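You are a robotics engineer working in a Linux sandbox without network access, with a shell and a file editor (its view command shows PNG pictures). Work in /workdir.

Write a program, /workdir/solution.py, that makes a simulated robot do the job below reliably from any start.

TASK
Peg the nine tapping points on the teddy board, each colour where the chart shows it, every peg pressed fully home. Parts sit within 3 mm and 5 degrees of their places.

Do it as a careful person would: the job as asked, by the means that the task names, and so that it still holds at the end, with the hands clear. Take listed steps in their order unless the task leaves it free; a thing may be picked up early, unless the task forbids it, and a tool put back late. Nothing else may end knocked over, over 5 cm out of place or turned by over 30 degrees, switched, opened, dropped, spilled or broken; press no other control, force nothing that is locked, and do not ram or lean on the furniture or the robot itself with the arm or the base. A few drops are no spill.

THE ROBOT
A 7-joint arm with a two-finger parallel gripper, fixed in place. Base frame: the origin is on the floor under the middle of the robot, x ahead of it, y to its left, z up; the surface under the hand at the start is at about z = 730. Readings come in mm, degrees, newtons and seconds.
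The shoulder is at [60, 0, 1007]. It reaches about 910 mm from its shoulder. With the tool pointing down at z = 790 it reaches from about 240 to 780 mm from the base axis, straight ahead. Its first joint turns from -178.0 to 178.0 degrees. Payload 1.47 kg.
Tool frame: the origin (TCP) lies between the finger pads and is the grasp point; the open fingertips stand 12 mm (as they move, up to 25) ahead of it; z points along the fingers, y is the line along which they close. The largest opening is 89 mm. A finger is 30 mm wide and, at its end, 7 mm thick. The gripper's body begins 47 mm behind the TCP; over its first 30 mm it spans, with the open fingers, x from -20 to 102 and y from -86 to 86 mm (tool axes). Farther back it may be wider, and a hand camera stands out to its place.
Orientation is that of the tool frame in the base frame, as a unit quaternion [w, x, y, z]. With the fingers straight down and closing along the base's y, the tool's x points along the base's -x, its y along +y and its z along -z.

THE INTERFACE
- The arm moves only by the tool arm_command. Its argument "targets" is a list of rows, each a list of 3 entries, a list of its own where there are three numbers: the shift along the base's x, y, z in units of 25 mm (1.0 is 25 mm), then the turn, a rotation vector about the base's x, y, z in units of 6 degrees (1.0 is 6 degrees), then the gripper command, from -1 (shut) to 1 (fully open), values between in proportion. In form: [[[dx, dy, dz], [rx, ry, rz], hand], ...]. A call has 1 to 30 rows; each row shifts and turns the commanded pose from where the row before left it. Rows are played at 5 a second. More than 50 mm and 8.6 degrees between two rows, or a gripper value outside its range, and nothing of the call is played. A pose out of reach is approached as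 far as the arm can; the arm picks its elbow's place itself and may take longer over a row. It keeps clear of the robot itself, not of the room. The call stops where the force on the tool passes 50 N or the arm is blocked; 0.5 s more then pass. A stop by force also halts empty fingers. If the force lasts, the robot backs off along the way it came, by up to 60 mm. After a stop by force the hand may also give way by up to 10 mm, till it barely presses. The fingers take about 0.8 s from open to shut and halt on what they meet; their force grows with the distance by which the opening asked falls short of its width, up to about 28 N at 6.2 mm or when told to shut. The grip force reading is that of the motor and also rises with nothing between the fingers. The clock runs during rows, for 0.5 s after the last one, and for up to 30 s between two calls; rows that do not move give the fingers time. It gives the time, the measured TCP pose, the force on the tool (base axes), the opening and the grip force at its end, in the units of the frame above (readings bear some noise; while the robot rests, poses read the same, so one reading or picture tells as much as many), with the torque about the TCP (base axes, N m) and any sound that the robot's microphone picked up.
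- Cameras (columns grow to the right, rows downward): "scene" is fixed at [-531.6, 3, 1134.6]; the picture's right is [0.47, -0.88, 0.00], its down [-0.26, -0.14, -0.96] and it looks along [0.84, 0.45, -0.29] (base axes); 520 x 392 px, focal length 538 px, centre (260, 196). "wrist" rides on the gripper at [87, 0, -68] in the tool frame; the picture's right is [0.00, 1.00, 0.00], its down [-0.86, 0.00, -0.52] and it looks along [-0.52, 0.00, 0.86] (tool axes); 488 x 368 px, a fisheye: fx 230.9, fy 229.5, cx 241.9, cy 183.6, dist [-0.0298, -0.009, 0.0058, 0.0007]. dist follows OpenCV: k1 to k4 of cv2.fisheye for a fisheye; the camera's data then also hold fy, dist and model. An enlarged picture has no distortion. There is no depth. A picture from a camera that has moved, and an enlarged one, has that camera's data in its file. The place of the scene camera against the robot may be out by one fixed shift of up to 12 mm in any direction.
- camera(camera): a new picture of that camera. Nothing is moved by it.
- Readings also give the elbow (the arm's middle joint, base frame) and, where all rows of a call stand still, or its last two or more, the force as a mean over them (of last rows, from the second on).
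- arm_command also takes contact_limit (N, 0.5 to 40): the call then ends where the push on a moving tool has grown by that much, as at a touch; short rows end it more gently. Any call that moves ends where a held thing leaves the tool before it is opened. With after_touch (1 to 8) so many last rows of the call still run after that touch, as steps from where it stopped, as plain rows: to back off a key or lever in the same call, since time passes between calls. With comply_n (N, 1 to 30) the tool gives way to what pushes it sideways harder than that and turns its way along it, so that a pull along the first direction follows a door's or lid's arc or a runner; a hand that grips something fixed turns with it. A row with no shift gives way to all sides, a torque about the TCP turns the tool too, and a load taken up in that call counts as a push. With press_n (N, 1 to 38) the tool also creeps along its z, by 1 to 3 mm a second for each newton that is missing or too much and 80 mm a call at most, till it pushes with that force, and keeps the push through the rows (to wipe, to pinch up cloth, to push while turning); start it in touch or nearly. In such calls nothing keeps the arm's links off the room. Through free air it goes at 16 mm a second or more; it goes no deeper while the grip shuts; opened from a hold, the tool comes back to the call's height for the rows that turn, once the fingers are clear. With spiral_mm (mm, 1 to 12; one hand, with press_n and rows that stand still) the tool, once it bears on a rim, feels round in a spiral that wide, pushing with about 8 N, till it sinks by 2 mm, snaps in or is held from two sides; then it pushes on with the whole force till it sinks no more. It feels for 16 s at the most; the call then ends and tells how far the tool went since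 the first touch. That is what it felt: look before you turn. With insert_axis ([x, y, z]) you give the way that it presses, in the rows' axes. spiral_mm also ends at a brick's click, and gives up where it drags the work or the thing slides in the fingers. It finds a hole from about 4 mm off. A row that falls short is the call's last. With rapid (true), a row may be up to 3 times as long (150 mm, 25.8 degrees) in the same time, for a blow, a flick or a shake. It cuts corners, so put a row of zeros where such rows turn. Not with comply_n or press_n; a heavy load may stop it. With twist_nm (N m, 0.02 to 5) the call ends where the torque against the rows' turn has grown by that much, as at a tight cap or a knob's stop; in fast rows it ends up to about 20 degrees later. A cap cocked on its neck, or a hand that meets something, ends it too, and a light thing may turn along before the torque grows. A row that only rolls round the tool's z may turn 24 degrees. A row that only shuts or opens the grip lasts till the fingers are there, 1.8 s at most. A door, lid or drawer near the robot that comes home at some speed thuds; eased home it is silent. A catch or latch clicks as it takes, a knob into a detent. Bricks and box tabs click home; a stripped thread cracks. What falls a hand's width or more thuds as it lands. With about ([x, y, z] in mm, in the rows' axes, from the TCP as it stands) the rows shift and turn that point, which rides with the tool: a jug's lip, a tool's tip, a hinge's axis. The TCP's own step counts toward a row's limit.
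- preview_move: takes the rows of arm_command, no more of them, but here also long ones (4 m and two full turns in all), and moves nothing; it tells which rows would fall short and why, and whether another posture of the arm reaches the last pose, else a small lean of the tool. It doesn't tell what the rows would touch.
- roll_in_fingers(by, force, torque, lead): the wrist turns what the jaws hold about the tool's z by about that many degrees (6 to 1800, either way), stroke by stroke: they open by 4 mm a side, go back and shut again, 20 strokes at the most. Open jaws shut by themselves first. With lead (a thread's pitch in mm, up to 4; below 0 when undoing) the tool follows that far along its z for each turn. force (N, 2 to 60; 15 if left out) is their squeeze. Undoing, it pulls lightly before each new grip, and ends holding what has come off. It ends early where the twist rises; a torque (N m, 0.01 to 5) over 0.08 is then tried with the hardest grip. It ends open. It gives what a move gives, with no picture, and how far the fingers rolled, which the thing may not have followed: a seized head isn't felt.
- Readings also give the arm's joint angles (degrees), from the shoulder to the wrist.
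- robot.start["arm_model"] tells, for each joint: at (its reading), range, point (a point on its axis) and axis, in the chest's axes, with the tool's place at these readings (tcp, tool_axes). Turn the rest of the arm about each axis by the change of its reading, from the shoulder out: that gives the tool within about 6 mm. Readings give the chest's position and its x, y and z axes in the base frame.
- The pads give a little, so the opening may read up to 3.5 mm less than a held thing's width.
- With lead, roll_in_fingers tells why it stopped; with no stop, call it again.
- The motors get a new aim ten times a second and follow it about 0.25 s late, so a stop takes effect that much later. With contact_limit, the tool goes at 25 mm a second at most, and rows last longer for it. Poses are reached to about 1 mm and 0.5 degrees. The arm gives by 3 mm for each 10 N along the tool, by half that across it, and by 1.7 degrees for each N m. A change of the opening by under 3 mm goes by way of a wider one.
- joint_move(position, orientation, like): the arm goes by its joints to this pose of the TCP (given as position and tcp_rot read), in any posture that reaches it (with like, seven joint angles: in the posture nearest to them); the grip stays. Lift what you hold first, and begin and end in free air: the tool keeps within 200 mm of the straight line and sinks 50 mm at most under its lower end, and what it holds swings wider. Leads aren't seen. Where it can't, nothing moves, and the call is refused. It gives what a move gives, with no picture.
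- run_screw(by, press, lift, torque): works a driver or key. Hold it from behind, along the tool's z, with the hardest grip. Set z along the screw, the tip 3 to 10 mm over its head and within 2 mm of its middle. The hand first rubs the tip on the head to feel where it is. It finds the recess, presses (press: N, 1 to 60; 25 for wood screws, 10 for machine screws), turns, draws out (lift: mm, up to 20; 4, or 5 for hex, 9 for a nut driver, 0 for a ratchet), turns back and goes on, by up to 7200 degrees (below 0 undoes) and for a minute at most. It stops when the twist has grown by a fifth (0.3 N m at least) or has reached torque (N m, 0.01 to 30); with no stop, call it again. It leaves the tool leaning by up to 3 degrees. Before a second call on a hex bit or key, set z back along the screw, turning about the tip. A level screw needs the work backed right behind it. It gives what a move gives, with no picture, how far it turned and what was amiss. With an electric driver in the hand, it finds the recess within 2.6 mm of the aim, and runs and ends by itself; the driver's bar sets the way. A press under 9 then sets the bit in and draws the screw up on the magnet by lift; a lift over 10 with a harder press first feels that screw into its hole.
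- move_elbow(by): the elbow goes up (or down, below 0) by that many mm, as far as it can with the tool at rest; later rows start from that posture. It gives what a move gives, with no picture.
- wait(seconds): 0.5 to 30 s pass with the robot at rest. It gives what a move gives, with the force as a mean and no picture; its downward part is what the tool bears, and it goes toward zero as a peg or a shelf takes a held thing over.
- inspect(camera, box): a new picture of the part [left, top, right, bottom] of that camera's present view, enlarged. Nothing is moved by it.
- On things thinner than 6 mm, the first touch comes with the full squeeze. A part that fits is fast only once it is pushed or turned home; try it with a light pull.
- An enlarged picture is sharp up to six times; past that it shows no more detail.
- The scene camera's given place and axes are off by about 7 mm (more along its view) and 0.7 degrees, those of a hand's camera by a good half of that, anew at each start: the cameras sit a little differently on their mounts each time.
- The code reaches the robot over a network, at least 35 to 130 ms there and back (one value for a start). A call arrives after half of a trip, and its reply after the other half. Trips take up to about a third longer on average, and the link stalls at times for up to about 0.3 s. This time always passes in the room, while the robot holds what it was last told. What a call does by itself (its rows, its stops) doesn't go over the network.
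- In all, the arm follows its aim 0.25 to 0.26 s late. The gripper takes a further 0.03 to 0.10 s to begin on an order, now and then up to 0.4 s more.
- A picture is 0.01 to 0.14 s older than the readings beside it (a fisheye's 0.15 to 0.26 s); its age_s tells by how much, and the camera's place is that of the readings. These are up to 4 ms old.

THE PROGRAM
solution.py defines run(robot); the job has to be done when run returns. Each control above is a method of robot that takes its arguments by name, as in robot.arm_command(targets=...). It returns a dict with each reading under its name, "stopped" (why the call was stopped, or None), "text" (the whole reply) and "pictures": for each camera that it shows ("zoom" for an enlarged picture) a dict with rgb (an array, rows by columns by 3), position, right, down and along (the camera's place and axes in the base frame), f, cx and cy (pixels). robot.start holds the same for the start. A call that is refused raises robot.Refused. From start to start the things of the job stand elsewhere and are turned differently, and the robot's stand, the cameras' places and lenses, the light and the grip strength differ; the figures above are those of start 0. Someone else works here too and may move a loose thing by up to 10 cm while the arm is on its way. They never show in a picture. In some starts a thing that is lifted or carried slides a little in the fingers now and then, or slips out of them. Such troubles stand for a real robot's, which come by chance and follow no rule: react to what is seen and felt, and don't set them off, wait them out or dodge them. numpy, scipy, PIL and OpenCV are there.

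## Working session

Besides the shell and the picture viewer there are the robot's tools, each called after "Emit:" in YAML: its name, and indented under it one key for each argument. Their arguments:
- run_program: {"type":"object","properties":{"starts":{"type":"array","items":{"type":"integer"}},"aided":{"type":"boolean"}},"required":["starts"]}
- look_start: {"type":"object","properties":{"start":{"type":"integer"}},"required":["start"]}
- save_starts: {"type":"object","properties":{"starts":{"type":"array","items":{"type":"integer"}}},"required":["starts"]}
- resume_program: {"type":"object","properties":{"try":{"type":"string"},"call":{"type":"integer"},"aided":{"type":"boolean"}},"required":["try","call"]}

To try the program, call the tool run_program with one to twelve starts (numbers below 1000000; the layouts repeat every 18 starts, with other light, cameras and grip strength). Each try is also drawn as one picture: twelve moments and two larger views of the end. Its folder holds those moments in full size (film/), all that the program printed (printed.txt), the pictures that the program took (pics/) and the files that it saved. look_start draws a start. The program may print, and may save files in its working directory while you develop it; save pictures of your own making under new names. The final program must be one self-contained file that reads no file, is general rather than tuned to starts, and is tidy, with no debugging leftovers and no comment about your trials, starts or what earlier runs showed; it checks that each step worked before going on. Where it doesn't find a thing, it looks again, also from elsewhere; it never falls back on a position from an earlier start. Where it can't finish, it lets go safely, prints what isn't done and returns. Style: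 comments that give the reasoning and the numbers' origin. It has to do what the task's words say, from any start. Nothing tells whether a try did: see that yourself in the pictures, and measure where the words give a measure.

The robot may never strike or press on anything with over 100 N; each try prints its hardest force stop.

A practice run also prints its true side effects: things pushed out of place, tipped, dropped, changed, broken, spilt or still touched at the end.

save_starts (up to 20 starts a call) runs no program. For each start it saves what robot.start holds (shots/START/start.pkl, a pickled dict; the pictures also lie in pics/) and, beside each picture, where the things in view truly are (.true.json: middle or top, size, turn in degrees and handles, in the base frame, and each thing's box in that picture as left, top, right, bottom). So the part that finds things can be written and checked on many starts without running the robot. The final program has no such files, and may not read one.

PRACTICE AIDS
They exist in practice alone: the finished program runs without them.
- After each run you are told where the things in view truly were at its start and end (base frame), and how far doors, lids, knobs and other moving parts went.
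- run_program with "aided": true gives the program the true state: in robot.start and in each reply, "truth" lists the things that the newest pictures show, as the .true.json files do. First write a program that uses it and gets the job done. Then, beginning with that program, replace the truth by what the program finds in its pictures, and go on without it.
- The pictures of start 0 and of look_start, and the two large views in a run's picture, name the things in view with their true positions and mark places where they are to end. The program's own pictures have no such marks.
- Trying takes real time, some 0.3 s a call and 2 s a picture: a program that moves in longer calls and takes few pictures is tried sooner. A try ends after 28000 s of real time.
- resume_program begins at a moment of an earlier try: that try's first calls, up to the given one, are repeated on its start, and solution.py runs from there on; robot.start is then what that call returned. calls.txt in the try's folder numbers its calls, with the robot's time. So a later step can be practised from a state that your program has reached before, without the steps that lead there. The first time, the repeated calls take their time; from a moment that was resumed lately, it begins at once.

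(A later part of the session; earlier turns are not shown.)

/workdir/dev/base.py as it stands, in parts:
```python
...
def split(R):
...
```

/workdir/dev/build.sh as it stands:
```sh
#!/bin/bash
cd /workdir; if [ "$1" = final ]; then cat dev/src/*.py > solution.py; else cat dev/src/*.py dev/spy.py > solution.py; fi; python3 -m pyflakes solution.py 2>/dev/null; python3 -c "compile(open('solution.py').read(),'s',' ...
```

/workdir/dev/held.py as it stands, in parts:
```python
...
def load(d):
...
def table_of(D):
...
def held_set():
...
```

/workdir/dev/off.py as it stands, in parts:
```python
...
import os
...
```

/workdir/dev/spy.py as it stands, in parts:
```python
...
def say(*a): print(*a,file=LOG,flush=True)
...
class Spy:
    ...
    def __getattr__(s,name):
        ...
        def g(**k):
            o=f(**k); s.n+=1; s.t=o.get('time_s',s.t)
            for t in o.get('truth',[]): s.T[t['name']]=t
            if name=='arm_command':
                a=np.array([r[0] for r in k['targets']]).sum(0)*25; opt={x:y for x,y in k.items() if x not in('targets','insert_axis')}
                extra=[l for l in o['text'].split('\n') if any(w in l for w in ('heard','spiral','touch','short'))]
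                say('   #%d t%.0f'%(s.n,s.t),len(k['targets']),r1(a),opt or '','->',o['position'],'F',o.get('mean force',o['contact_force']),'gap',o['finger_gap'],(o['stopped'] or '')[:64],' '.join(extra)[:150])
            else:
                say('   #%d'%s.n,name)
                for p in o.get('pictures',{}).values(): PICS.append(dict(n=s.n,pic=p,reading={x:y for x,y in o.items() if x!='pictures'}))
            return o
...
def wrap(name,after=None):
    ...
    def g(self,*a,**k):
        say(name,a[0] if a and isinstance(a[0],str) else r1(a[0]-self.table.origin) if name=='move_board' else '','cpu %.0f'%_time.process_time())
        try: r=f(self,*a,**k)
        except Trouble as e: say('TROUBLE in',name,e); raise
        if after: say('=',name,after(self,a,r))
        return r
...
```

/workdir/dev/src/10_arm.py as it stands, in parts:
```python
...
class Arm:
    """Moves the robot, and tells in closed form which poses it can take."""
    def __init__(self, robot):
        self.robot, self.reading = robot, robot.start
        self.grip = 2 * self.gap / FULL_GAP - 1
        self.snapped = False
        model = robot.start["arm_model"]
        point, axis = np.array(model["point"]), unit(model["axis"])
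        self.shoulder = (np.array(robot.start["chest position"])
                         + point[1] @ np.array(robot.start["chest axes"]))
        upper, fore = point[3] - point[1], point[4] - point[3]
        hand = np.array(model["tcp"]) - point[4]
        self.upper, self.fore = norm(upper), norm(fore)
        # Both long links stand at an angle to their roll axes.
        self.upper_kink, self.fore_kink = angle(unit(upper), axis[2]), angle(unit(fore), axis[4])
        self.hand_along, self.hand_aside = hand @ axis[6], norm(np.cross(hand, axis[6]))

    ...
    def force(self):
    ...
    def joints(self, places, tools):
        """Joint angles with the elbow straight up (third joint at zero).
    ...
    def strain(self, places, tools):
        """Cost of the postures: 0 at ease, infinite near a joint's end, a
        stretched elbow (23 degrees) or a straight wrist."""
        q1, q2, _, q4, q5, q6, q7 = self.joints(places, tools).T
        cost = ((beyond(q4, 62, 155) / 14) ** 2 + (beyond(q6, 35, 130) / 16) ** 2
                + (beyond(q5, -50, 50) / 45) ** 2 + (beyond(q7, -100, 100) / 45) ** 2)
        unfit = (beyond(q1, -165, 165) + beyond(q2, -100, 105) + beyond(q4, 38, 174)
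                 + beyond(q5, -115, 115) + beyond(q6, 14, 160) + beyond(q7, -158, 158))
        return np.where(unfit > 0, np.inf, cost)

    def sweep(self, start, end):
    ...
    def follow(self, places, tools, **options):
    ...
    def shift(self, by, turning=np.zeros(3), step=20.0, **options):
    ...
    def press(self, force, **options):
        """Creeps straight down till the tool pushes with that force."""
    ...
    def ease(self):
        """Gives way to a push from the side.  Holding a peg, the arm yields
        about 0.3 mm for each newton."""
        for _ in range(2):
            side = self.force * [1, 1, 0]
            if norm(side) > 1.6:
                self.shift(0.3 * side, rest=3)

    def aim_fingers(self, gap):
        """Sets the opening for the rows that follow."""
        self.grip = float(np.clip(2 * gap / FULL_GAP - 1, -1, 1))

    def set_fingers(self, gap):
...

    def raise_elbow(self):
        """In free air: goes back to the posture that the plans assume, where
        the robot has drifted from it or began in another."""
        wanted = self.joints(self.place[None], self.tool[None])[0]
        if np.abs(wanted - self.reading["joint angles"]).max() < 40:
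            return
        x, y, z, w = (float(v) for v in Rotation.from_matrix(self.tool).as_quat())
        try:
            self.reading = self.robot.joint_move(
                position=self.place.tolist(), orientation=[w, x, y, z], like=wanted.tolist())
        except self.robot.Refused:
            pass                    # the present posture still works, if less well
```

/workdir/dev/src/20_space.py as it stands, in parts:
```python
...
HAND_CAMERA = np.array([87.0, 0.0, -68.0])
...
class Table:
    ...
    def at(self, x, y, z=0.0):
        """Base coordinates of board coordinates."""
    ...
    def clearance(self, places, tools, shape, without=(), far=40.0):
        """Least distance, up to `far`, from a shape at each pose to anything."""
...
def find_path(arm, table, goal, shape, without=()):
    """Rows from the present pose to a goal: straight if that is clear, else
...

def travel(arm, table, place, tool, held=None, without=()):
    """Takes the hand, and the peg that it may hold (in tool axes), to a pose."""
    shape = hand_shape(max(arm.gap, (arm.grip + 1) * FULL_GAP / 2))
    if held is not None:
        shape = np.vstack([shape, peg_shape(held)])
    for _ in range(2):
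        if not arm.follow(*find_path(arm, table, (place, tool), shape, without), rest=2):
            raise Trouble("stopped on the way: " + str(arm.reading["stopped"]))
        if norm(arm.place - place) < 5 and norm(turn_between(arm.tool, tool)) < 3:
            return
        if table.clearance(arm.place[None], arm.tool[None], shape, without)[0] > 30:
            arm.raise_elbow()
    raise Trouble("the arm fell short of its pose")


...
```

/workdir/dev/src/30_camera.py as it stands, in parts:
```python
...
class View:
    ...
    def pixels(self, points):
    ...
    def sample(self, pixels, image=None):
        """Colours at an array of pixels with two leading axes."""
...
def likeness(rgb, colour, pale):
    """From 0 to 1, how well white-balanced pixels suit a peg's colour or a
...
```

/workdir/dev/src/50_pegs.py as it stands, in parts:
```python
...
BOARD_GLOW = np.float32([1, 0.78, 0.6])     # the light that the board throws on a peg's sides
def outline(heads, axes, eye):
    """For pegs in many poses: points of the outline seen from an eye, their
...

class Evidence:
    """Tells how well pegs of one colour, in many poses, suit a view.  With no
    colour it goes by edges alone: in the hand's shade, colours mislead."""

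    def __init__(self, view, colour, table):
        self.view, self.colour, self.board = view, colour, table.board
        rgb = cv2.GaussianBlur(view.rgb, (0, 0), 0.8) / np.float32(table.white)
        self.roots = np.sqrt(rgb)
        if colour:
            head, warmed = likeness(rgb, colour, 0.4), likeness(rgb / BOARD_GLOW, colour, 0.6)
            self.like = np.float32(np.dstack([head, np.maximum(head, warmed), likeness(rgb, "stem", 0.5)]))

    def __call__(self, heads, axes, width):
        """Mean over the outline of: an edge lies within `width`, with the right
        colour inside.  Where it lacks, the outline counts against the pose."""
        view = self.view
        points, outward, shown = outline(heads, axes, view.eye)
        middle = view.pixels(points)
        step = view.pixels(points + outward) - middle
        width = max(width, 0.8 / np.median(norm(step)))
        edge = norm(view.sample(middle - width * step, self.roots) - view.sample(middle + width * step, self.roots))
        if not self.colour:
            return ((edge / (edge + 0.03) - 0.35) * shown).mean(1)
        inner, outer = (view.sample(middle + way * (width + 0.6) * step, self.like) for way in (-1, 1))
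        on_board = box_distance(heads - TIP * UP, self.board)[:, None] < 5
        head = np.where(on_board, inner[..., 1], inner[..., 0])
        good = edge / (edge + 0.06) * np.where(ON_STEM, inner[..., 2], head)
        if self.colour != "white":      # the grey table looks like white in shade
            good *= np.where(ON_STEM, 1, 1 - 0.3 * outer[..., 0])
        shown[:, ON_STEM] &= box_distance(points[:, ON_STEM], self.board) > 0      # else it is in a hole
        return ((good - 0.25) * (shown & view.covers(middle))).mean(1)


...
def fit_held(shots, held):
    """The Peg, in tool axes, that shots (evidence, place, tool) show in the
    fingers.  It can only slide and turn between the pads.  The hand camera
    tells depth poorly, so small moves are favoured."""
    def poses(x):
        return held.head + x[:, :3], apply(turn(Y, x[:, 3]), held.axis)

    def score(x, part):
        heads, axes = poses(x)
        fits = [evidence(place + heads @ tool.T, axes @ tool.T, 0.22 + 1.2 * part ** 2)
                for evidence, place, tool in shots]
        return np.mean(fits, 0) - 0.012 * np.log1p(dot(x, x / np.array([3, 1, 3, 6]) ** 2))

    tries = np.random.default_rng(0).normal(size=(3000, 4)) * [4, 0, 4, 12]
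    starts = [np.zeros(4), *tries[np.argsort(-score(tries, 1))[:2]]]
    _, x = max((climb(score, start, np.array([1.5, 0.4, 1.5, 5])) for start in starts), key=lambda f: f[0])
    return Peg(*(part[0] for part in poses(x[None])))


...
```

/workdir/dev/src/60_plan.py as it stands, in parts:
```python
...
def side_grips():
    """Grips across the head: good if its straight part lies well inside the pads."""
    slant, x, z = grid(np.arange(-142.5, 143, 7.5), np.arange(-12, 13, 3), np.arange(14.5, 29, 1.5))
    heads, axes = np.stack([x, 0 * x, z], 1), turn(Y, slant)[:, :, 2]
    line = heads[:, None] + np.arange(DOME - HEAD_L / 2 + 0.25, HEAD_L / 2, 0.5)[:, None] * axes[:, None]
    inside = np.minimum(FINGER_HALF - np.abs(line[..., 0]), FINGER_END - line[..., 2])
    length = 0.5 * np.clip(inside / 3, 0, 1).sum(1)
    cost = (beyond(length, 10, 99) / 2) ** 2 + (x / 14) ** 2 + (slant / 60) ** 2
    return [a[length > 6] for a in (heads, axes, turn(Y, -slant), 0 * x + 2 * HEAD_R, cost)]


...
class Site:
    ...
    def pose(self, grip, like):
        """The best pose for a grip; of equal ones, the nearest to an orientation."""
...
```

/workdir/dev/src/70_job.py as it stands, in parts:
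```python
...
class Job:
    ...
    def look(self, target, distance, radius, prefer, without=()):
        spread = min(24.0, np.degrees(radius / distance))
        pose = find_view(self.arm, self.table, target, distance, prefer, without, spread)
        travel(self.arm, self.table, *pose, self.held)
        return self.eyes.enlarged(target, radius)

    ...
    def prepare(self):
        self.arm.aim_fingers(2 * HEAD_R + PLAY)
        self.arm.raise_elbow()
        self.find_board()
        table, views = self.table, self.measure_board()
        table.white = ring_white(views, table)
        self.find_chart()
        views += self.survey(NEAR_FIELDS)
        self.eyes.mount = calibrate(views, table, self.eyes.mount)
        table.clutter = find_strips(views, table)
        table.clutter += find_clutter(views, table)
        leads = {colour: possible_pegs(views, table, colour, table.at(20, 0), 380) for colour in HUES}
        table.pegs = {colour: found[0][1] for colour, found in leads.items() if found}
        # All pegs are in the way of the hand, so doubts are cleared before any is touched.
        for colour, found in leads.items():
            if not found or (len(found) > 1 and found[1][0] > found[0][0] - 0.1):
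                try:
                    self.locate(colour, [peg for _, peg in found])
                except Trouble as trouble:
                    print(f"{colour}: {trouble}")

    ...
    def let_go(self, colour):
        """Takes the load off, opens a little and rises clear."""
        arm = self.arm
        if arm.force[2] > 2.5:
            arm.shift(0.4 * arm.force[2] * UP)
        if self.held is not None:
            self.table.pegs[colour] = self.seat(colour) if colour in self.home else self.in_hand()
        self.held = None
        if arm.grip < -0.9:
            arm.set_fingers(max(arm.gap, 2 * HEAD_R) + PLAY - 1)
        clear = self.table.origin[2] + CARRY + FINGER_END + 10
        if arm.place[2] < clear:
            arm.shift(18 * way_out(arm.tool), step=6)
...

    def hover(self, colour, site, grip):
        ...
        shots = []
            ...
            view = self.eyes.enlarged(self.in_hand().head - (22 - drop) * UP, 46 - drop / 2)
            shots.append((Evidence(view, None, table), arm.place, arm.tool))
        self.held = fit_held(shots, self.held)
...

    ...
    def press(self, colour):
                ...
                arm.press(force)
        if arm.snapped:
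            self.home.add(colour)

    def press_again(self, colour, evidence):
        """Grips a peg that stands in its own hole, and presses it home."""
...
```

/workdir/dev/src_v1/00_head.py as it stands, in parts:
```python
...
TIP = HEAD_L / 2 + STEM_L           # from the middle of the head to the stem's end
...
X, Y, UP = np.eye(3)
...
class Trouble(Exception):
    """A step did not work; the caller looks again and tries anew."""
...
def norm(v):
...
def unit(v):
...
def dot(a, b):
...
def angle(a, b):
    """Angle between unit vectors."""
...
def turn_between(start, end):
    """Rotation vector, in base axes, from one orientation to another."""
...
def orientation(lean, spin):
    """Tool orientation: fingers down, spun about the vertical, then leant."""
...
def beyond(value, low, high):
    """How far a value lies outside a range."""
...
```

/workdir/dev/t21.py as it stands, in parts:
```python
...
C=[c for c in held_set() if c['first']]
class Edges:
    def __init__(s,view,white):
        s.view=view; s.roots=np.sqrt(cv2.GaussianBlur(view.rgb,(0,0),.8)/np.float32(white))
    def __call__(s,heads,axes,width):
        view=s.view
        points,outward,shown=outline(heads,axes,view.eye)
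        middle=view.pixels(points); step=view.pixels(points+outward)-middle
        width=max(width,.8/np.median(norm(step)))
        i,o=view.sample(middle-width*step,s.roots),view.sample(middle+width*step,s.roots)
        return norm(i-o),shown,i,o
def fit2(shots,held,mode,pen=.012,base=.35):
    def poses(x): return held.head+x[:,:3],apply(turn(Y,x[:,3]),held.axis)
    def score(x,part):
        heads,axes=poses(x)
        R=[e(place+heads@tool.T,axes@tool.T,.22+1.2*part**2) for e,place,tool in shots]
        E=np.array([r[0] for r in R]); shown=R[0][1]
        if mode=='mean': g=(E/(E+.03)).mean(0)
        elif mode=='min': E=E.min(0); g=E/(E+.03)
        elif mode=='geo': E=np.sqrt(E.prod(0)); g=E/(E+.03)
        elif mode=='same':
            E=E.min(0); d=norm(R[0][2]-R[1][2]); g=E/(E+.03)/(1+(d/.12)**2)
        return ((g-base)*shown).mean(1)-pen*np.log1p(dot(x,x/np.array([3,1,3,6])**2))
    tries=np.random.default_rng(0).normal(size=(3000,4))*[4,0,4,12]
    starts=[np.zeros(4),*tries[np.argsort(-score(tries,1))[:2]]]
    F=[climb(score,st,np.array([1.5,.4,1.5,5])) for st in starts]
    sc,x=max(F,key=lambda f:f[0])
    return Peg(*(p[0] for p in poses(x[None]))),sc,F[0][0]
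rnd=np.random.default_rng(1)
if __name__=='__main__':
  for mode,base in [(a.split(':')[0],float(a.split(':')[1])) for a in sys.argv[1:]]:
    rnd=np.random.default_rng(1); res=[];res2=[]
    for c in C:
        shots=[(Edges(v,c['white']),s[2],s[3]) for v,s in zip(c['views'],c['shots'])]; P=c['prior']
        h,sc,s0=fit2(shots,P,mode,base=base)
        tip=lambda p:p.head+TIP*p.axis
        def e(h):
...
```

```bash
cd /workdir; grep -n 'joint_move' runs/011_start*/calls.txt runs/011_start*/log.txt | cut -c1-300; sed -n 218,228p runs/011_start3/calls.txt | cut -c1-200; grep '= grasp' runs/011_start*/log.txt | cut -c1-200;  sed -n 475,500p runs/011_start0/log.txt | cut -c1-260
```

```text
runs/011_start3/calls.txt:281:281 449.3 s joint_move
runs/011_start4/calls.txt:1:1 2.0 s joint_move
runs/011_start3/log.txt:469:   #281 joint_move
runs/011_start4/log.txt:2:   #1 joint_move
218 352.3 s arm_command
219 352.3 s inspect
220 354.9 s arm_command
221 355.7 s arm_command
222 357.6 s arm_command
223 357.7 s inspect
224 361.4 s arm_command
225 362.2 s arm_command
226 364.4 s arm_command
227 364.5 s inspect
228 369.1 s arm_command
runs/011_start0/log.txt:= grasp ('orange', [0.3, 0.0, 19.1], 8.1, 'lean 8', [175.7, -28.4, -98.4, 149.5, -38.1, 38.1, 83.1])
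runs/011_start0/log.txt:= grasp ('yellow', [-0.3, 0.0, 19.6], 0.1, 'lean 0', [82.8, 41.3, -48.4, 109.4, 41.0, 48.4, 0.0])
runs/011_start0/log.txt:= grasp ('green', [0.0, 0.0, 18.5], 0.4, 'lean 0', [126.0, 18.6, -30.8, 132.8, 18.2, 32.2, 80.9])
runs/011_start0/log.txt:= grasp ('blue', [-0.6, -0.0, 19.1], 7.6, 'lean 7', [129.3, 9.8, -40.5, 145.1, 28.2, 30.4, 65.7])
runs/011_start0/log.txt:= grasp ('purple', [-0.6, 0.0, 20.8], 14.5, 'lean 14', [74.7, 44.6, -13.8, 88.8, -5.7, 42.0, -105.5])
runs/011_start0/log.txt:= grasp ('pink', [3.2, 0.0, 19.1], -7.8, 'lean 8', [63.3, 65.0, -23.4, 53.6, 25.5, 57.8, -16.9])
runs/011_start0/log.txt:= grasp ('white', [-0.5, -0.0, 17.7], 0.4, 'lean 0', [100.5, 57.9, -18.3, 63.6, 17.7, 61.2, 22.4])
runs/011_start0/log.txt:= grasp ('black', [0.2, 0.0, 18.8], -7.6, 'lean 7', [101.3, 57.3, -23.9, 68.1, 18.4, 53.0, 32.9])
runs/011_start0/log.txt:= grasp ('red', [-2.9, 0.0, 23.7], -97.2, 'lean 7', [52.7, 60.8, 3.3, 59.6, -0.9, 52.6, -18.6])
runs/011_start0/log.txt:= grasp ('red', [-9.1, 0.0, 22.2], 29.8, 'lean 60', [18.0, 43.4, 29.8, 108.3, 54.4, 51.9, -135.6])
runs/011_start0/log.txt:= grasp ('red', [-0.0, -0.0, 19.0], -0.1, 'lean 0', [31.5, 23.6, 46.0, 127.2, -26.9, 38.9, -23.4])
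runs/011_start3/log.txt:= grasp ('red', [-0.4, -0.0, 18.9], 0.1, 'lean 0', [20.1, 42.0, 27.9, 95.5, -24.5, 48.9, -19.9])
runs/011_start3/log.txt:= grasp ('orange', [-0.4, 0.0, 19.0], 7.6, 'lean 7', [137.3, -2.4, -43.4, 156.2, -15.9, 30.3, -42.1])
runs/011_start3/log.txt:= grasp ('green', [-0.3, -0.0, 19.4], 0.1, 'lean 0', [112.6, 49.7, -35.6, 86.1, 33.0, 54.9, -47.9])
runs/011_start3/log.txt:= grasp ('blue', [0.1, 0.0, 20.2], 13.7, 'lean 14', [106.5, 17.8, -29.1, 132.3, 36.3, 40.5, 51.1])
runs/011_start3/log.txt:= grasp ('purple', [-5.6, 0.0, 19.8], -22.6, 'lean 23', [65.2, 61.8, -16.3, 63.2, 29.1, 36.3, -27.3])
runs/011_start3/log.txt:= grasp ('pink', [0.2, -0.0, 19.7], -0.3, 'lean 0', [57.4, 50.4, -13.2, 75.7, 12.7, 55.2, -65.3])
runs/011_start3/log.txt:= grasp ('white', [0.0, -0.0, 18.5], 7.7, 'lean 8', [-53.3, -14.3, 146.5, 138.1, 27.3, 35.1, 53.5])
runs/011_start3/log.txt:= grasp ('black', [0.2, -0.0, 18.4], 0.1, 'lean 0', [84.9, 29.6, 9.3, 111.6, -7.0, 39.1, 47.5])
runs/011_start3/log.txt:= grasp ('purple', [-8.9, -0.0, 20.7], 52.3, 'lean 37', [91.0, 26.5, -10.1, 119.0, -53.4, 41.7, 124.2])
runs/011_start3/log.txt:= grasp ('purple', [0.3, -0.0, 19.4], 6.0, 'lean 7', [60.9, 20.1, -0.7, 122.2, 8.5, 32.7, 103.5])
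runs/011_start3/log.txt:= grasp ('yellow', [9.1, 0.0, 21.3], -52.4, 'lean 38', [26.9, 60.4, 9.6, 61.4, 14.1, 89.0, 34.7])
runs/011_start3/log.txt:= grasp ('yellow', [-0.6, 0.0, 19.1], 0.3, 'lean 0', [54.8, 32.0, 15.3, 103.0, -10.6, 46.5, 87.1])
runs/011_start4/log.txt:= grasp ('red', [0.1, 0.0, 19.6], 7.6, 'lean 7', [-103.5, -7.3, 111.1, 151.5, 0.5, 29.1, -64.8])
runs/011_start4/log.txt:= grasp ('orange', [-0.4, 0.0, 19.3], -0.1, 'lean 0', [-92.1, -22.1, 151.5, 127.3, 18.4, 34.0, -47.7])
runs/011_start4/log.txt:= grasp ('yellow', [-0.2, 0.0, 18.9], 0.0, 'lean 0', [-137.7, -42.8, 131.4, 107.6, 42.0, 49.2, -75.4])
runs/011_start4/log.txt:= grasp ('green', [-0.1, -0.0, 19.0], 0.5, 'lean 0', [-111.4, -62.2, 131.0, 70.5, 46.7, 67.3, 8.3])
runs/011_start4/log.txt:= grasp ('blue', [-0.2, 0.0, 20.5], -15.5, 'lean 15', [-111.0, -28.9, 152.5, 118.6, 47.7, 34.6, -91.0])
runs/011_start4/log.txt:= grasp ('purple', [0.4, 0.0, 18.1], 0.3, 'lean 0', [-130.9, -33.8, 131.9, 120.1, 37.8, 42.0, -129.7])
runs/011_start4/log.txt:= grasp ('pink', [-0.2, 0.0, 18.4], 8.0, 'lean 7', [-110.7, -24.7, 116.1, 140.6, 27.9, 33.6, -92.8])
runs/011_start4/log.txt:= grasp ('white', [-0.1, -0.0, 19.2], 0.2, 'lean 0', [-93.1, -58.1, 127.0, 84.9, 49.6, 62.7, -9.1])
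runs/011_start4/log.txt:= grasp ('black', [0.2, 0.0, 19.6], -8.1, 'lean 8', [-118.4, -72.4, 125.5, 56.6, 53.7, 64.9, 2.0])
runs/011_start4/log.txt:= grasp ('blue', [-0.4, -0.0, 18.6], 1.6, 'lean 0', [-90.6, -47.6, 115.7, 111.6, 52.4, 57.0, 29.7])
runs/011_start9/log.txt:= grasp ('red', [-5.5, -0.0, 19.0], -14.4, 'lean 14', [57.0, 61.2, 1.0, 59.3, 2.5, 45.3, -11.4])
runs/011_start9/log.txt:= grasp ('orange', [-0.4, -0.0, 18.6], -0.3, 'lean 0', [62.9, 29.0, 20.6, 114.7, -15.6, 38.6, -26.3])
runs/011_start9/log.txt:= grasp ('yellow', [0.1, -0.0, 17.4], 0.1, 'lean 0', [40.3, 55.8, -5.1, 65.4, 4.9, 59.0, 22.6])
runs/011_start9/log.txt:= grasp ('green', [-0.2, -0.0, 19.1], 0.9, 'lean 0', [84.5, 16.7, -1.8, 132.0, 0.5, 31.1, 88.8])
runs/011_start9/log.txt:= grasp ('blue', [0.2, -0.0, 19.7], 7.8, 'lean 8', [79.1, 0.1, -17.9, 154.2, 13.3, 30.3, 45.1])
runs/011_start9/log.txt:= grasp ('purple', [-0.1, -0.0, 19.6], -0.0, 'lean 0', [49.0, 47.3, -22.7, 84.1, 21.0, 52.5, 14.4])
runs/011_start9/log.txt:= grasp ('pink', [0.2, -0.0, 19.2], -7.5, 'lean 7', [53.2, 59.5, -16.4, 62.0, 16.1, 53.1, 1.2])
runs/011_start9/log.txt:= grasp ('white', [0.1, 0.0, 19.3], 8.0, 'lean 7', [84.8, -4.4, -11.6, 159.2, 7.3, 30.3, 35.6])
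runs/011_start9/log.txt:= grasp ('black', [-0.1, -0.0, 19.1], -0.3, 'lean 0', [85.9, 52.9, -18.5, 72.7, 17.3, 56.9, 68.8])
runs/011_start9/log.txt:= grasp ('red', [-0.5, -0.0, 19.0], 0.2, 'lean 0', [97.1, 17.3, -33.2, 130.7, 16.3, 35.6, 82.0])
survey  cpu 38
   #271 t435 11 [61.9, -126.5, 69.9]  -> [495.0, 515.3, 898.8] F [-0.51, -0.47, 0.36] gap 25.7  
   #272 inspect
   #273 t438 11 [-114.3, 143.8, 42.9]  -> [378.6, 658.0, 941.2] F [-0.23, -0.29, 0.12] gap 25.7  
   #274 inspect
  ~ possible_pegs ('red', [(0.46, [223.6, 82.8, -17.4], 90)])
   #275 t440 6 [33.8, -95.4, -129.2]  -> [414.9, 565.1, 812.2] F [-0.09, 0.07, -0.39] gap 25.7  
   #276 inspect
   #277 t443 13 [77.5, -86.1, -20.3]  -> [491.1, 478.2, 791.0] F [0.05, 0.0, 0.38] gap 25.7  
   #278 inspect
  ~ possible_pegs ('red', [(0.48, [223.4, 83.6, -18.1], 90)])
= locate ('red', [223.4, 83.6, -18.1], 'err [-0.8, -0.6, -0.2] tilt 90.2/90')
  ~ plan ('red', 27.8, False)
grasp red cpu 40
   #279 t447 9 [-17.9, 113.9, 16.5]  -> [472.4, 591.4, 808.2] F [-0.24, -0.07, 0.3] gap 25.7  
   #280 inspect
  ~ fit red 3 0.38 [0.3, -0.3, -0.2] 0.4
  ~ fit red 1 0.44 [0.7, -0.3, 0.2] 0.8
   #281 t449 3 [1.1, 0.4, -21.9]  -> [473.5, 591.5, 786.4] F [0.4, 0.1, -0.6] gap 25.7  
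   #282 t451 10 [0.0, 0.3, -24.1] {'contact_limit': 4} -> [474.3, 591.8, 761.6] F [0.3, 0.1, 0.0] gap 25.7  
   #283 t452 2 [-0.5, 0.0, 0.4]  -> [474.3, 591.9, 761.8] F [-0.7, 0.2, 0.1] gap 25.7  
   #284 t453 2 [-0.5, -0.0, 0.3]  -> [474.1, 591.7, 762.9] F [0.1, 0.1, 0.3] gap 25.7  
   #285 t454 2 [-0.3, 0.1, -0.4]  -> [473.0, 591.9, 762.6] F [-0.7, -0.4, 1.1] gap 25.7  
   #286 t456 3 [0.0, 0.0, 0.0]  -> [472.9, 591.9, 762.5] F [0.22, 0.22, 0.12] gap 17.6  
= grasp ('red', [-2.9, 0.0, 23.7], -97.2, 'lean 7', [52.7, 60.8, 3.3, 59.6, -0.9, 52.6, -18.6])
lift  cpu 40
```

View /workdir/runs/011_start3/film.png

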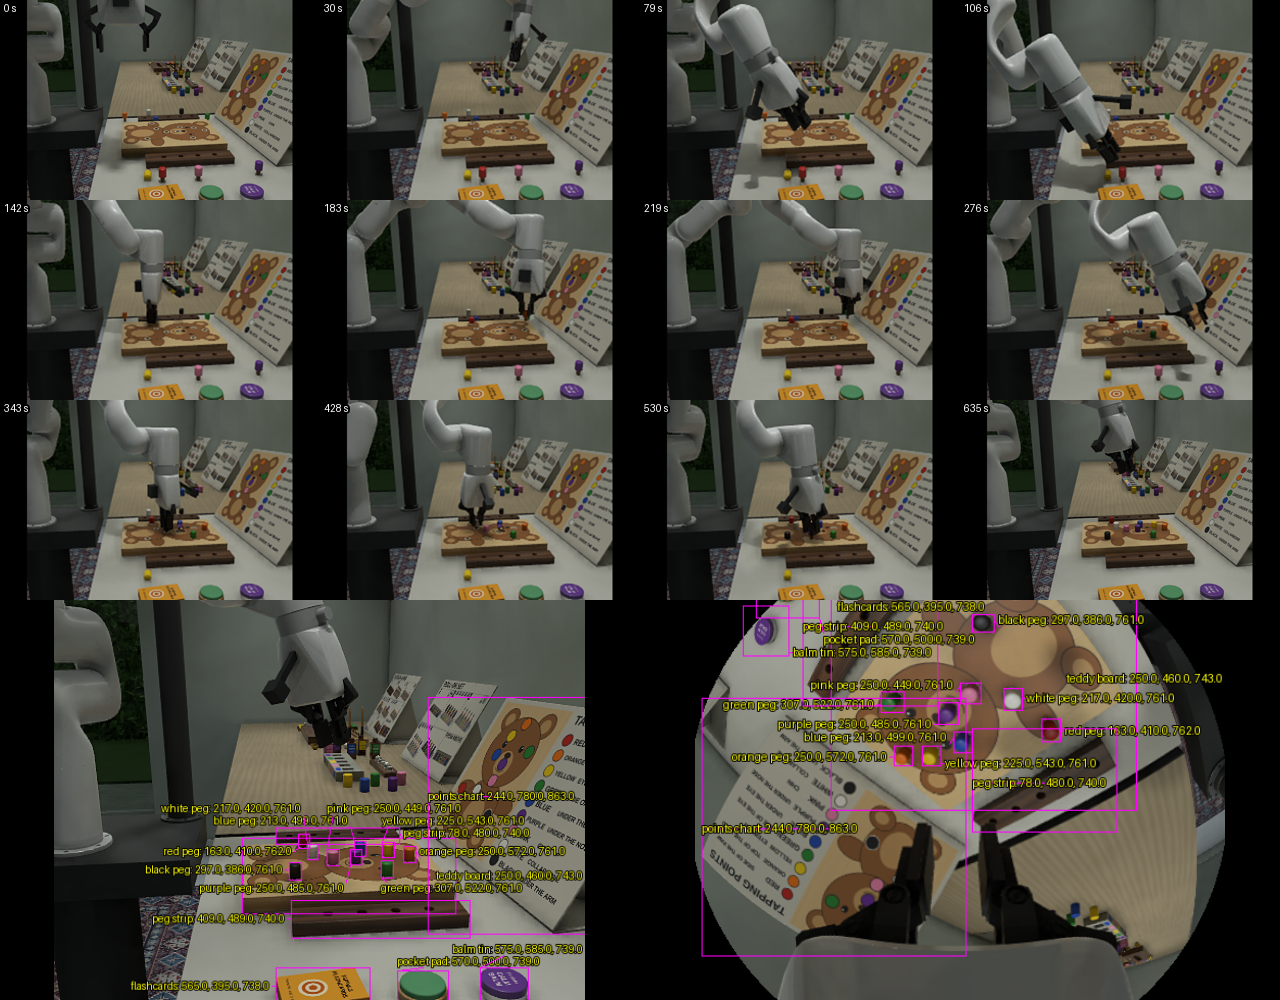

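```bash
cd /workdir; sed -n 462,474p runs/011_start3/log.txt | cut -c1-300; head -5 runs/011_start4/log.txt | cut -c1-300; python3 - <<'EOF'
import pickle,numpy as np
for s in (3,4):
    D=pickle.load(open('/workdir/runs/011_start%d/log.pkl'%s,'rb'))
    print(D['start']['joint angles'],D['start']['position'],D['start']['arm_model']['range'])
    print([ (p['n'],p['reading'].get('joint angles')) for p in D['pics'][:3]]); print(D['pics'][0]['reading'].keys())
EOF
```

```text
  ~ plan ('yellow', inf, True)
  ~ plan ('black', 0.0, True)
peg_in black cpu 42
locate black cpu 42
   #278 t443 9 [-255.8, 136.7, 8.2]  -> [-34.6, 555.7, 832.0] F [-0.2, 0.24, 0.31] gap 24.9  
   #279 inspect
   #280 t445 10 [-21.6, -95.8, -26.3]  -> [-50.6, 494.6, 816.2] F [0.0, 0.1, 0.5] gap 24.9  out of reach, approached as far as the arm can: row 6 (row 6: the arm would meet the robot's body; short by 10.0 mm and 4.0 degrees)
   #281 joint_move
   #282 t451 5 [-5.6, -34.6, -10.7]  -> [-57.9, 460.5, 805.6] F [0.04, -0.05, -0.26] gap 24.9  
   #283 inspect
  ~ possible_pegs ('black', [(0.38, [-225.0, 79.6, -2.4], 0)])
= locate ('black', [-225.0, 79.6, -2.4], 'err [-0.1, 0.6, -0.4] tilt 0.1/0')
  ~ plan ('black', 0.0, True)
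prepare  cpu 0
   #1 joint_move
find_board  cpu 0
  ~ spot_board (0.77, [469.9, 228.0, 757.0], np.int64(270))
  ~ spot_board (0.84, [457.9, 256.0, 757.0], np.int64(270))
[40.4, 1.7, 1.9, 103.7, -0.1, 74.5, -137.7] [421.4, 328.0, 1034.8] [[-175.0, 175.0], [-116.0, 118.0], [-175.0, 175.0], [-3.0, 181.0], [-175.0, 175.0], [-95.0, 178.0], [-175.0, 175.0]]
[(2, None), (4, None), (6, None)]
dict_keys(['stopped', 'text', 'taken', 'truth'])
[72.7, -49.3, -45.1, 125.2, -32.5, 93.5, -142.7] [391.3, 17.4, 1065.8] [[-175.0, 175.0], [-116.0, 118.0], [-175.0, 175.0], [-3.0, 181.0], [-175.0, 175.0], [-95.0, 178.0], [-175.0, 175.0]]
[(3, None), (5, None), (7, None)]
dict_keys(['stopped', 'text', 'taken', 'truth'])
```

```bash
cd /workdir; cp -r dev/src dev/src_v2; python3 - <<'EOF'
def sub(p,a,b):
    p='dev/src/'+p; s=open(p).read(); assert s.count(a)==1,(p,a,s.count(a)); open(p,'w').write(s.replace(a,b))
sub('10_arm.py','''    def raise_elbow(self):
        """In free air: goes back to the posture that the plans assume, where
        the robot has drifted from it or began in another."""
        wanted = self.joints(self.place[None], self.tool[None])[0]
        if np.abs(wanted - self.reading["joint angles"]).max() < 40:
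            return
''','''    def twist(self):
        """How far the joints are from the posture that the plans assume.  With
        the upper arm upright, its first and third joint drift against each other."""
        return np.abs(self.joints(self.place[None], self.tool[None])[0] - self.reading["joint angles"]).max()

    def untwist(self):
        """In free air: goes back to that posture."""
        wanted = self.joints(self.place[None], self.tool[None])[0]
''')
sub('10_arm.py','''        self.snapped = False
        model''','''        self.snapped = False
        self.unreached = []         # poses that the robot fell short of
        model''')
sub('10_arm.py','''        return np.where(unfit > 0, np.inf, cost)
''','''        for place, tool in self.unreached:
            cost += 20 * ((norm(places - place) < 50) & (norm(turn_between(tool, tools)) < 25))
        return np.where(unfit > 0, np.inf, cost)
''')
sub('20_space.py','''def travel(arm, table, place, tool, held=None, without=()):
    """Takes the hand, and the peg that it may hold (in tool axes), to a pose."""''','''def travel(arm, table, place, tool, held=None, without=(), within=5.0):
    """Takes the hand, and the peg that it may hold (in tool axes), to within some mm of a pose."""''')
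sub('20_space.py','''    for _ in range(2):
        if not arm.follow(*find_path(arm, table, (place, tool), shape, without), rest=2):
            raise Trouble("stopped on the way: " + str(arm.reading["stopped"]))
        if norm(arm.place - place) < 5 and norm(turn_between(arm.tool, tool)) < 3:
            return
        if table.clearance(arm.place[None], arm.tool[None], shape, without)[0] > 30:
            arm.raise_elbow()
    raise Trouble("the arm fell short of its pose")
''','''
    def go(*goal):
        if not arm.follow(*find_path(arm, table, goal, shape, without), rest=2):
            raise Trouble("stopped on the way: " + str(arm.reading["stopped"]))

    # A twisted shoulder can meet the robot's stand.  It is put right high over
    # the board, where the hand has room to swing.
    for limit in (100, 40):
        if arm.twist() > limit:
            go(table.at(0, -60, 200), orientation(np.zeros(3), table.yaw + 270))
            arm.untwist()
        go(place, tool)
        if norm(arm.place - place) < within and norm(turn_between(arm.tool, tool)) < 0.6 * within:
            return
    arm.unreached.append((place, tool))
    raise Trouble("the arm fell short of its pose")
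''')
sub('70_job.py','''        travel(self.arm, self.table, *pose, self.held)
''','''        travel(self.arm, self.table, *pose, self.held, within=20)
''')
sub('70_job.py','''        self.arm.raise_elbow()
''','''        if self.arm.twist() > 40:
            self.arm.untwist()
''')
# in-hand fit
sub('50_pegs.py','''class Evidence:
    """Tells how well pegs of one colour, in many poses, suit a view.  With no
    colour it goes by edges alone: in the hand's shade, colours mislead."""

    def __init__(self, view, colour, table):
        self.view, self.colour, self.board = view, colour, table.board
        rgb = cv2.GaussianBlur(view.rgb, (0, 0), 0.8) / np.float32(table.white)
        self.roots = np.sqrt(rgb)
        if colour:
            head, warmed = likeness(rgb, colour, 0.4), likeness(rgb / BOARD_GLOW, colour, 0.6)
            self.like = np.float32(np.dstack([head, np.maximum(head, warmed), likeness(rgb, "stem", 0.5)]))

    def __call__(self, heads, axes, width):
        """Mean over the outline of: an edge lies within `width`, with the right
        colour inside.  Where it lacks, the outline counts against the pose."""
        view = self.view
        points, outward, shown = outline(heads, axes, view.eye)
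        middle = view.pixels(points)
        step = view.pixels(points + outward) - middle
        width = max(width, 0.8 / np.median(norm(step)))
        edge = norm(view.sample(middle - width * step, self.roots) - view.sample(middle + width * step, self.roots))
        if not self.colour:
            return ((edge / (edge + 0.03) - 0.35) * shown).mean(1)
        inner, outer = (view.sample(middle + way * (width + 0.6) * step, self.like) for way in (-1, 1))
''','''class Edges:
    """Tells how sharply a view changes across the outlines of pegs."""

    def __init__(self, view, table):
        self.view = view
        self.rgb = cv2.GaussianBlur(view.rgb, (0, 0), 0.8) / np.float32(table.white)
        self.roots = np.sqrt(self.rgb)

    def steps(self, points, outward, width):
        """The change within `width` mm of each point; the point's pixel, and the
        step in pixels that 1 mm outward makes."""
        middle = self.view.pixels(points)
        step = self.view.pixels(points + outward) - middle
        reach = step * max(width, 0.8 / np.median(norm(step)))
        inner, outer = (self.view.sample(middle + way * reach, self.roots) for way in (-1, 1))
        return norm(inner - outer), middle, reach + 0.6 * step


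class Evidence(Edges):
    """Tells how well pegs of one colour, in many poses, suit a view."""

    def __init__(self, view, colour, table):
        super().__init__(view, table)
        self.colour, self.board = colour, table.board
        head, warmed = likeness(self.rgb, colour, 0.4), likeness(self.rgb / BOARD_GLOW, colour, 0.6)
        self.like = np.float32(np.dstack([head, np.maximum(head, warmed), likeness(self.rgb, "stem", 0.5)]))

    def __call__(self, heads, axes, width):
        """Mean over the outline of: an edge lies within `width`, with the right
        colour inside.  Where it lacks, the outline counts against the pose."""
        view = self.view
        points, outward, shown = outline(heads, axes, view.eye)
        edge, middle, beside = self.steps(points, outward, width)
        inner, outer = (view.sample(middle + way * beside, self.like) for way in (-1, 1))
''')
sub('50_pegs.py','''        """The change within `width` mm of each point; the point's pixel, and the
        step in pixels that 1 mm outward makes."""''','''        """The change within `width` mm of each point; also the point's pixel, and
        the step from there that leads just clear of the edge."""''')
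sub('50_pegs.py','''    """The Peg, in tool axes, that shots (evidence, place, tool) show in the
    fingers.  It can only slide and turn between the pads.  The hand camera
    tells depth poorly, so small moves are favoured."""''','''    """The Peg, in tool axes, that shots (Edges, place, tool) show in the fingers.

    In the hand's shade colours mislead, so it goes by the edges that are in
    every shot and thus ride with the hand.  The peg can only slide and turn
    between the pads.  The camera tells depth poorly, so small moves are favoured."""''')
sub('50_pegs.py','''        fits = [evidence(place + heads @ tool.T, axes @ tool.T, 0.22 + 1.2 * part ** 2)
                for evidence, place, tool in shots]
        return np.mean(fits, 0) - 0.012 * np.log1p(dot(x, x / np.array([3, 1, 3, 6]) ** 2))
''','''        edge = np.inf
        for edges, place, tool in shots:
            points, outward, shown = outline(place + heads @ tool.T, axes @ tool.T, edges.view.eye)
            edge = np.minimum(edge, edges.steps(points, outward, 0.22 + 1.2 * part ** 2)[0])
        return (((edge / (edge + 0.03) - 0.33) * shown).mean(1)
                - 0.012 * np.log1p(dot(x, x / np.array([3, 1, 3, 6]) ** 2)))
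''')
sub('70_job.py','shots.append((Evidence(view, None, table), arm.place, arm.tool))','shots.append((Edges(view, table), arm.place, arm.tool))')
sub('60_plan.py','''    cost = (beyond(length, 10, 99) / 2) ** 2 + (x / 14) ** 2 + (slant / 60) ** 2
''','''    # Pointing away from the hand camera, the stem hides behind the head.
    hidden = np.minimum(3, (beyond(angle(axes, unit(heads - HAND_CAMERA)), 48, 180) / 10) ** 2)
    cost = (beyond(length, 10, 99) / 2) ** 2 + (x / 14) ** 2 + (slant / 60) ** 2 + hidden
''')
sub('70_job.py','''        if arm.force[2] > 2.5:
            arm.shift(0.4 * arm.force[2] * UP)
''','''        if arm.force[2] > 5:        # half of it: to take off all might draw the peg up
            arm.shift(0.15 * arm.force[2] * UP)
''')
sub('70_job.py','"""Takes the load off, opens a little and rises clear."""','"""Lessens the load, opens a little and rises clear."""')
sub('70_job.py','''        if arm.snapped:
            self.home.add(colour)

    def press_again''','''        if arm.snapped:             # a push ends at the snap, which can come 1 mm short of the bottom
            arm.ease()
            arm.press(11)
            self.home.add(colour)

    def press_again''')
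EOF
python3 - <<'EOF'
import re
p='/workdir/dev/spy.py'; s=open(p).read()
s=s.replace("                say('   #%d'%s.n,name)\n","                say('   #%d'%s.n,name,o.get('joint angles',''))\n")
s=s.replace("    except Trouble as e: say","    except Trouble as e: say")
open(p,'w').write(s)
EOF
cat > dev/t22.py <<'EOF'
exec(open('/workdir/dev/held.py').read().split("if __name__")[0])
D=load('/workdir/runs/011_start3')
class R: start=D['start']
for s in (0,3,4,9):
    D=load('/workdir/runs/011_start%d'%s); R.start=D['start']; arm=Arm(R); tb=table_of(D)
    print(tb.origin,tb.yaw,arm.twist())
    for k in (0,90,180,270):
        t=orientation(np.zeros(3),tb.yaw+k); p=tb.at(0,-60,200)
        print(k,arm.joints(p[None],t[None]),arm.strain(p[None],t[None]),t[:,0]@tb.axes)
EOF
python3 dev/t22.py
```

```text
[249.75 508.63 756.95] -0.0313272521060614 1.752554447628981
0 [[  67.1     3.87    0.    114.07    0.     62.06 -112.87]] [0.08] [-1.  0.  0.]
90 [[ 67.1    3.87   0.   114.07   0.    62.06 157.13]] [1.61] [-0. -1.  0.]
180 [[ 67.1    3.87   0.   114.07   0.    62.06  67.13]] [0.] [ 1. -0.  0.]
270 [[ 67.1    3.87   0.   114.07   0.    62.06 -22.87]] [0.] [0. 1. 0.]
[249.88 460.87 757.03] -0.01502154199790042 1.9
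0 [[  64.64   -4.2    -0.    123.38    0.     60.82 -115.35]] [0.12] [-1. -0.  0.]
90 [[ 64.64  -4.2   -0.   123.38   0.    60.82 154.65]] [1.48] [ 0. -1.  0.]
180 [[ 64.64  -4.2   -0.   123.38   0.    60.82  64.65]] [0.] [ 1. -0.  0.]
270 [[ 64.64  -4.2   -0.   123.38   0.    60.82 -25.35]] [0.] [0. 1. 0.]
[459.87 250.88 757.  ] 270.03146463147533 69.69447201804745
0 [[ 36.42  -8.2   -0.   127.64  -0.    60.57 -53.61]] [0.] [-1. -0.  0.]
90 [[  36.42   -8.2    -0.    127.64   -0.     60.57 -143.61]] [0.94] [-0. -1.  0.]
180 [[ 36.42  -8.2   -0.   127.64  -0.    60.57 126.39]] [0.34] [1. 0. 0.]
270 [[ 36.42  -8.2   -0.   127.64  -0.    60.57  36.39]] [0.] [0. 1. 0.]
[349.96 459.59 757.11] 0.0028445289433198864 2.3
0 [[  54.03    5.11    0.    112.55    0.     62.34 -125.97]] [0.33] [-1.  0.  0.]
90 [[ 54.03   5.11   0.   112.55   0.    62.34 144.03]] [0.96] [-0. -1.  0.]
180 [[ 54.03   5.11   0.   112.55   0.    62.34  54.03]] [0.] [ 1. -0.  0.]
270 [[ 54.03   5.11   0.   112.55   0.    62.34 -35.97]] [0.] [-0.  1.  0.]
```

```bash
cd /workdir; cat > dev/t23.py <<'EOF'
exec(open('/workdir/dev/held.py').read().split("if __name__")[0])
C=[c for c in held_set() if c['first']]; res=[]
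for c in C:
    P=c['prior']; h=fit_held([(Edges(v,c['tb']),s[2],s[3]) for v,s in zip(c['views'],c['shots'])],P)
    d=h.head+TIP*h.axis-P.head-TIP*P.axis; s=c['shots'][0]
    e=(*(s[3]@d),angle(h.axis,P.axis),*d); res.append(e)
    if norm(d)>2.2 or e[3]>5: print(c['d'],c['n'],c['colour'],np.round(e,1),'slant %.0f'%np.degrees(np.arctan2(P.axis[0],P.axis[2])),c['off'].round(1),round(c['dt'],1))
print(np.percentile(res,[10,50,90],axis=0).round(2))
EOF
OMP_NUM_THREADS=1 python3 dev/t23.py; dev/build.sh
```

```text
011_start0 311 red [-0.3 -0.5 -2.6  0.5  1.1 -0.6  2.3] slant 30 [1.6 0.1 1.4] -0.6
011_start3 177 purple [-0.6  1.9 -3.9 10.7  0.1  0.9  4.3] slant -23 [-1.7 -0.2  0.2] 0.3
011_start3 263 white [-1.1 -1.4 -1.4  0.5 -1.2  1.1  1.5] slant 8 [-0.2  2.1  0.5] 0.0
011_start3 322 purple [-4.5 -0.9  0.   5.4 -2.8  0.9  3.5] slant 52 [ 0.9  1.5 -0. ] 0.3
[[-0.79 -1.03 -1.14  0.17 -1.12 -0.81 -0.55]
 [ 0.25 -0.04 -0.21  0.53  0.29  0.19  0.29]
 [ 1.27  0.87  0.46  1.77  1.15  1.04  1.56]]
1674 solution.py
```

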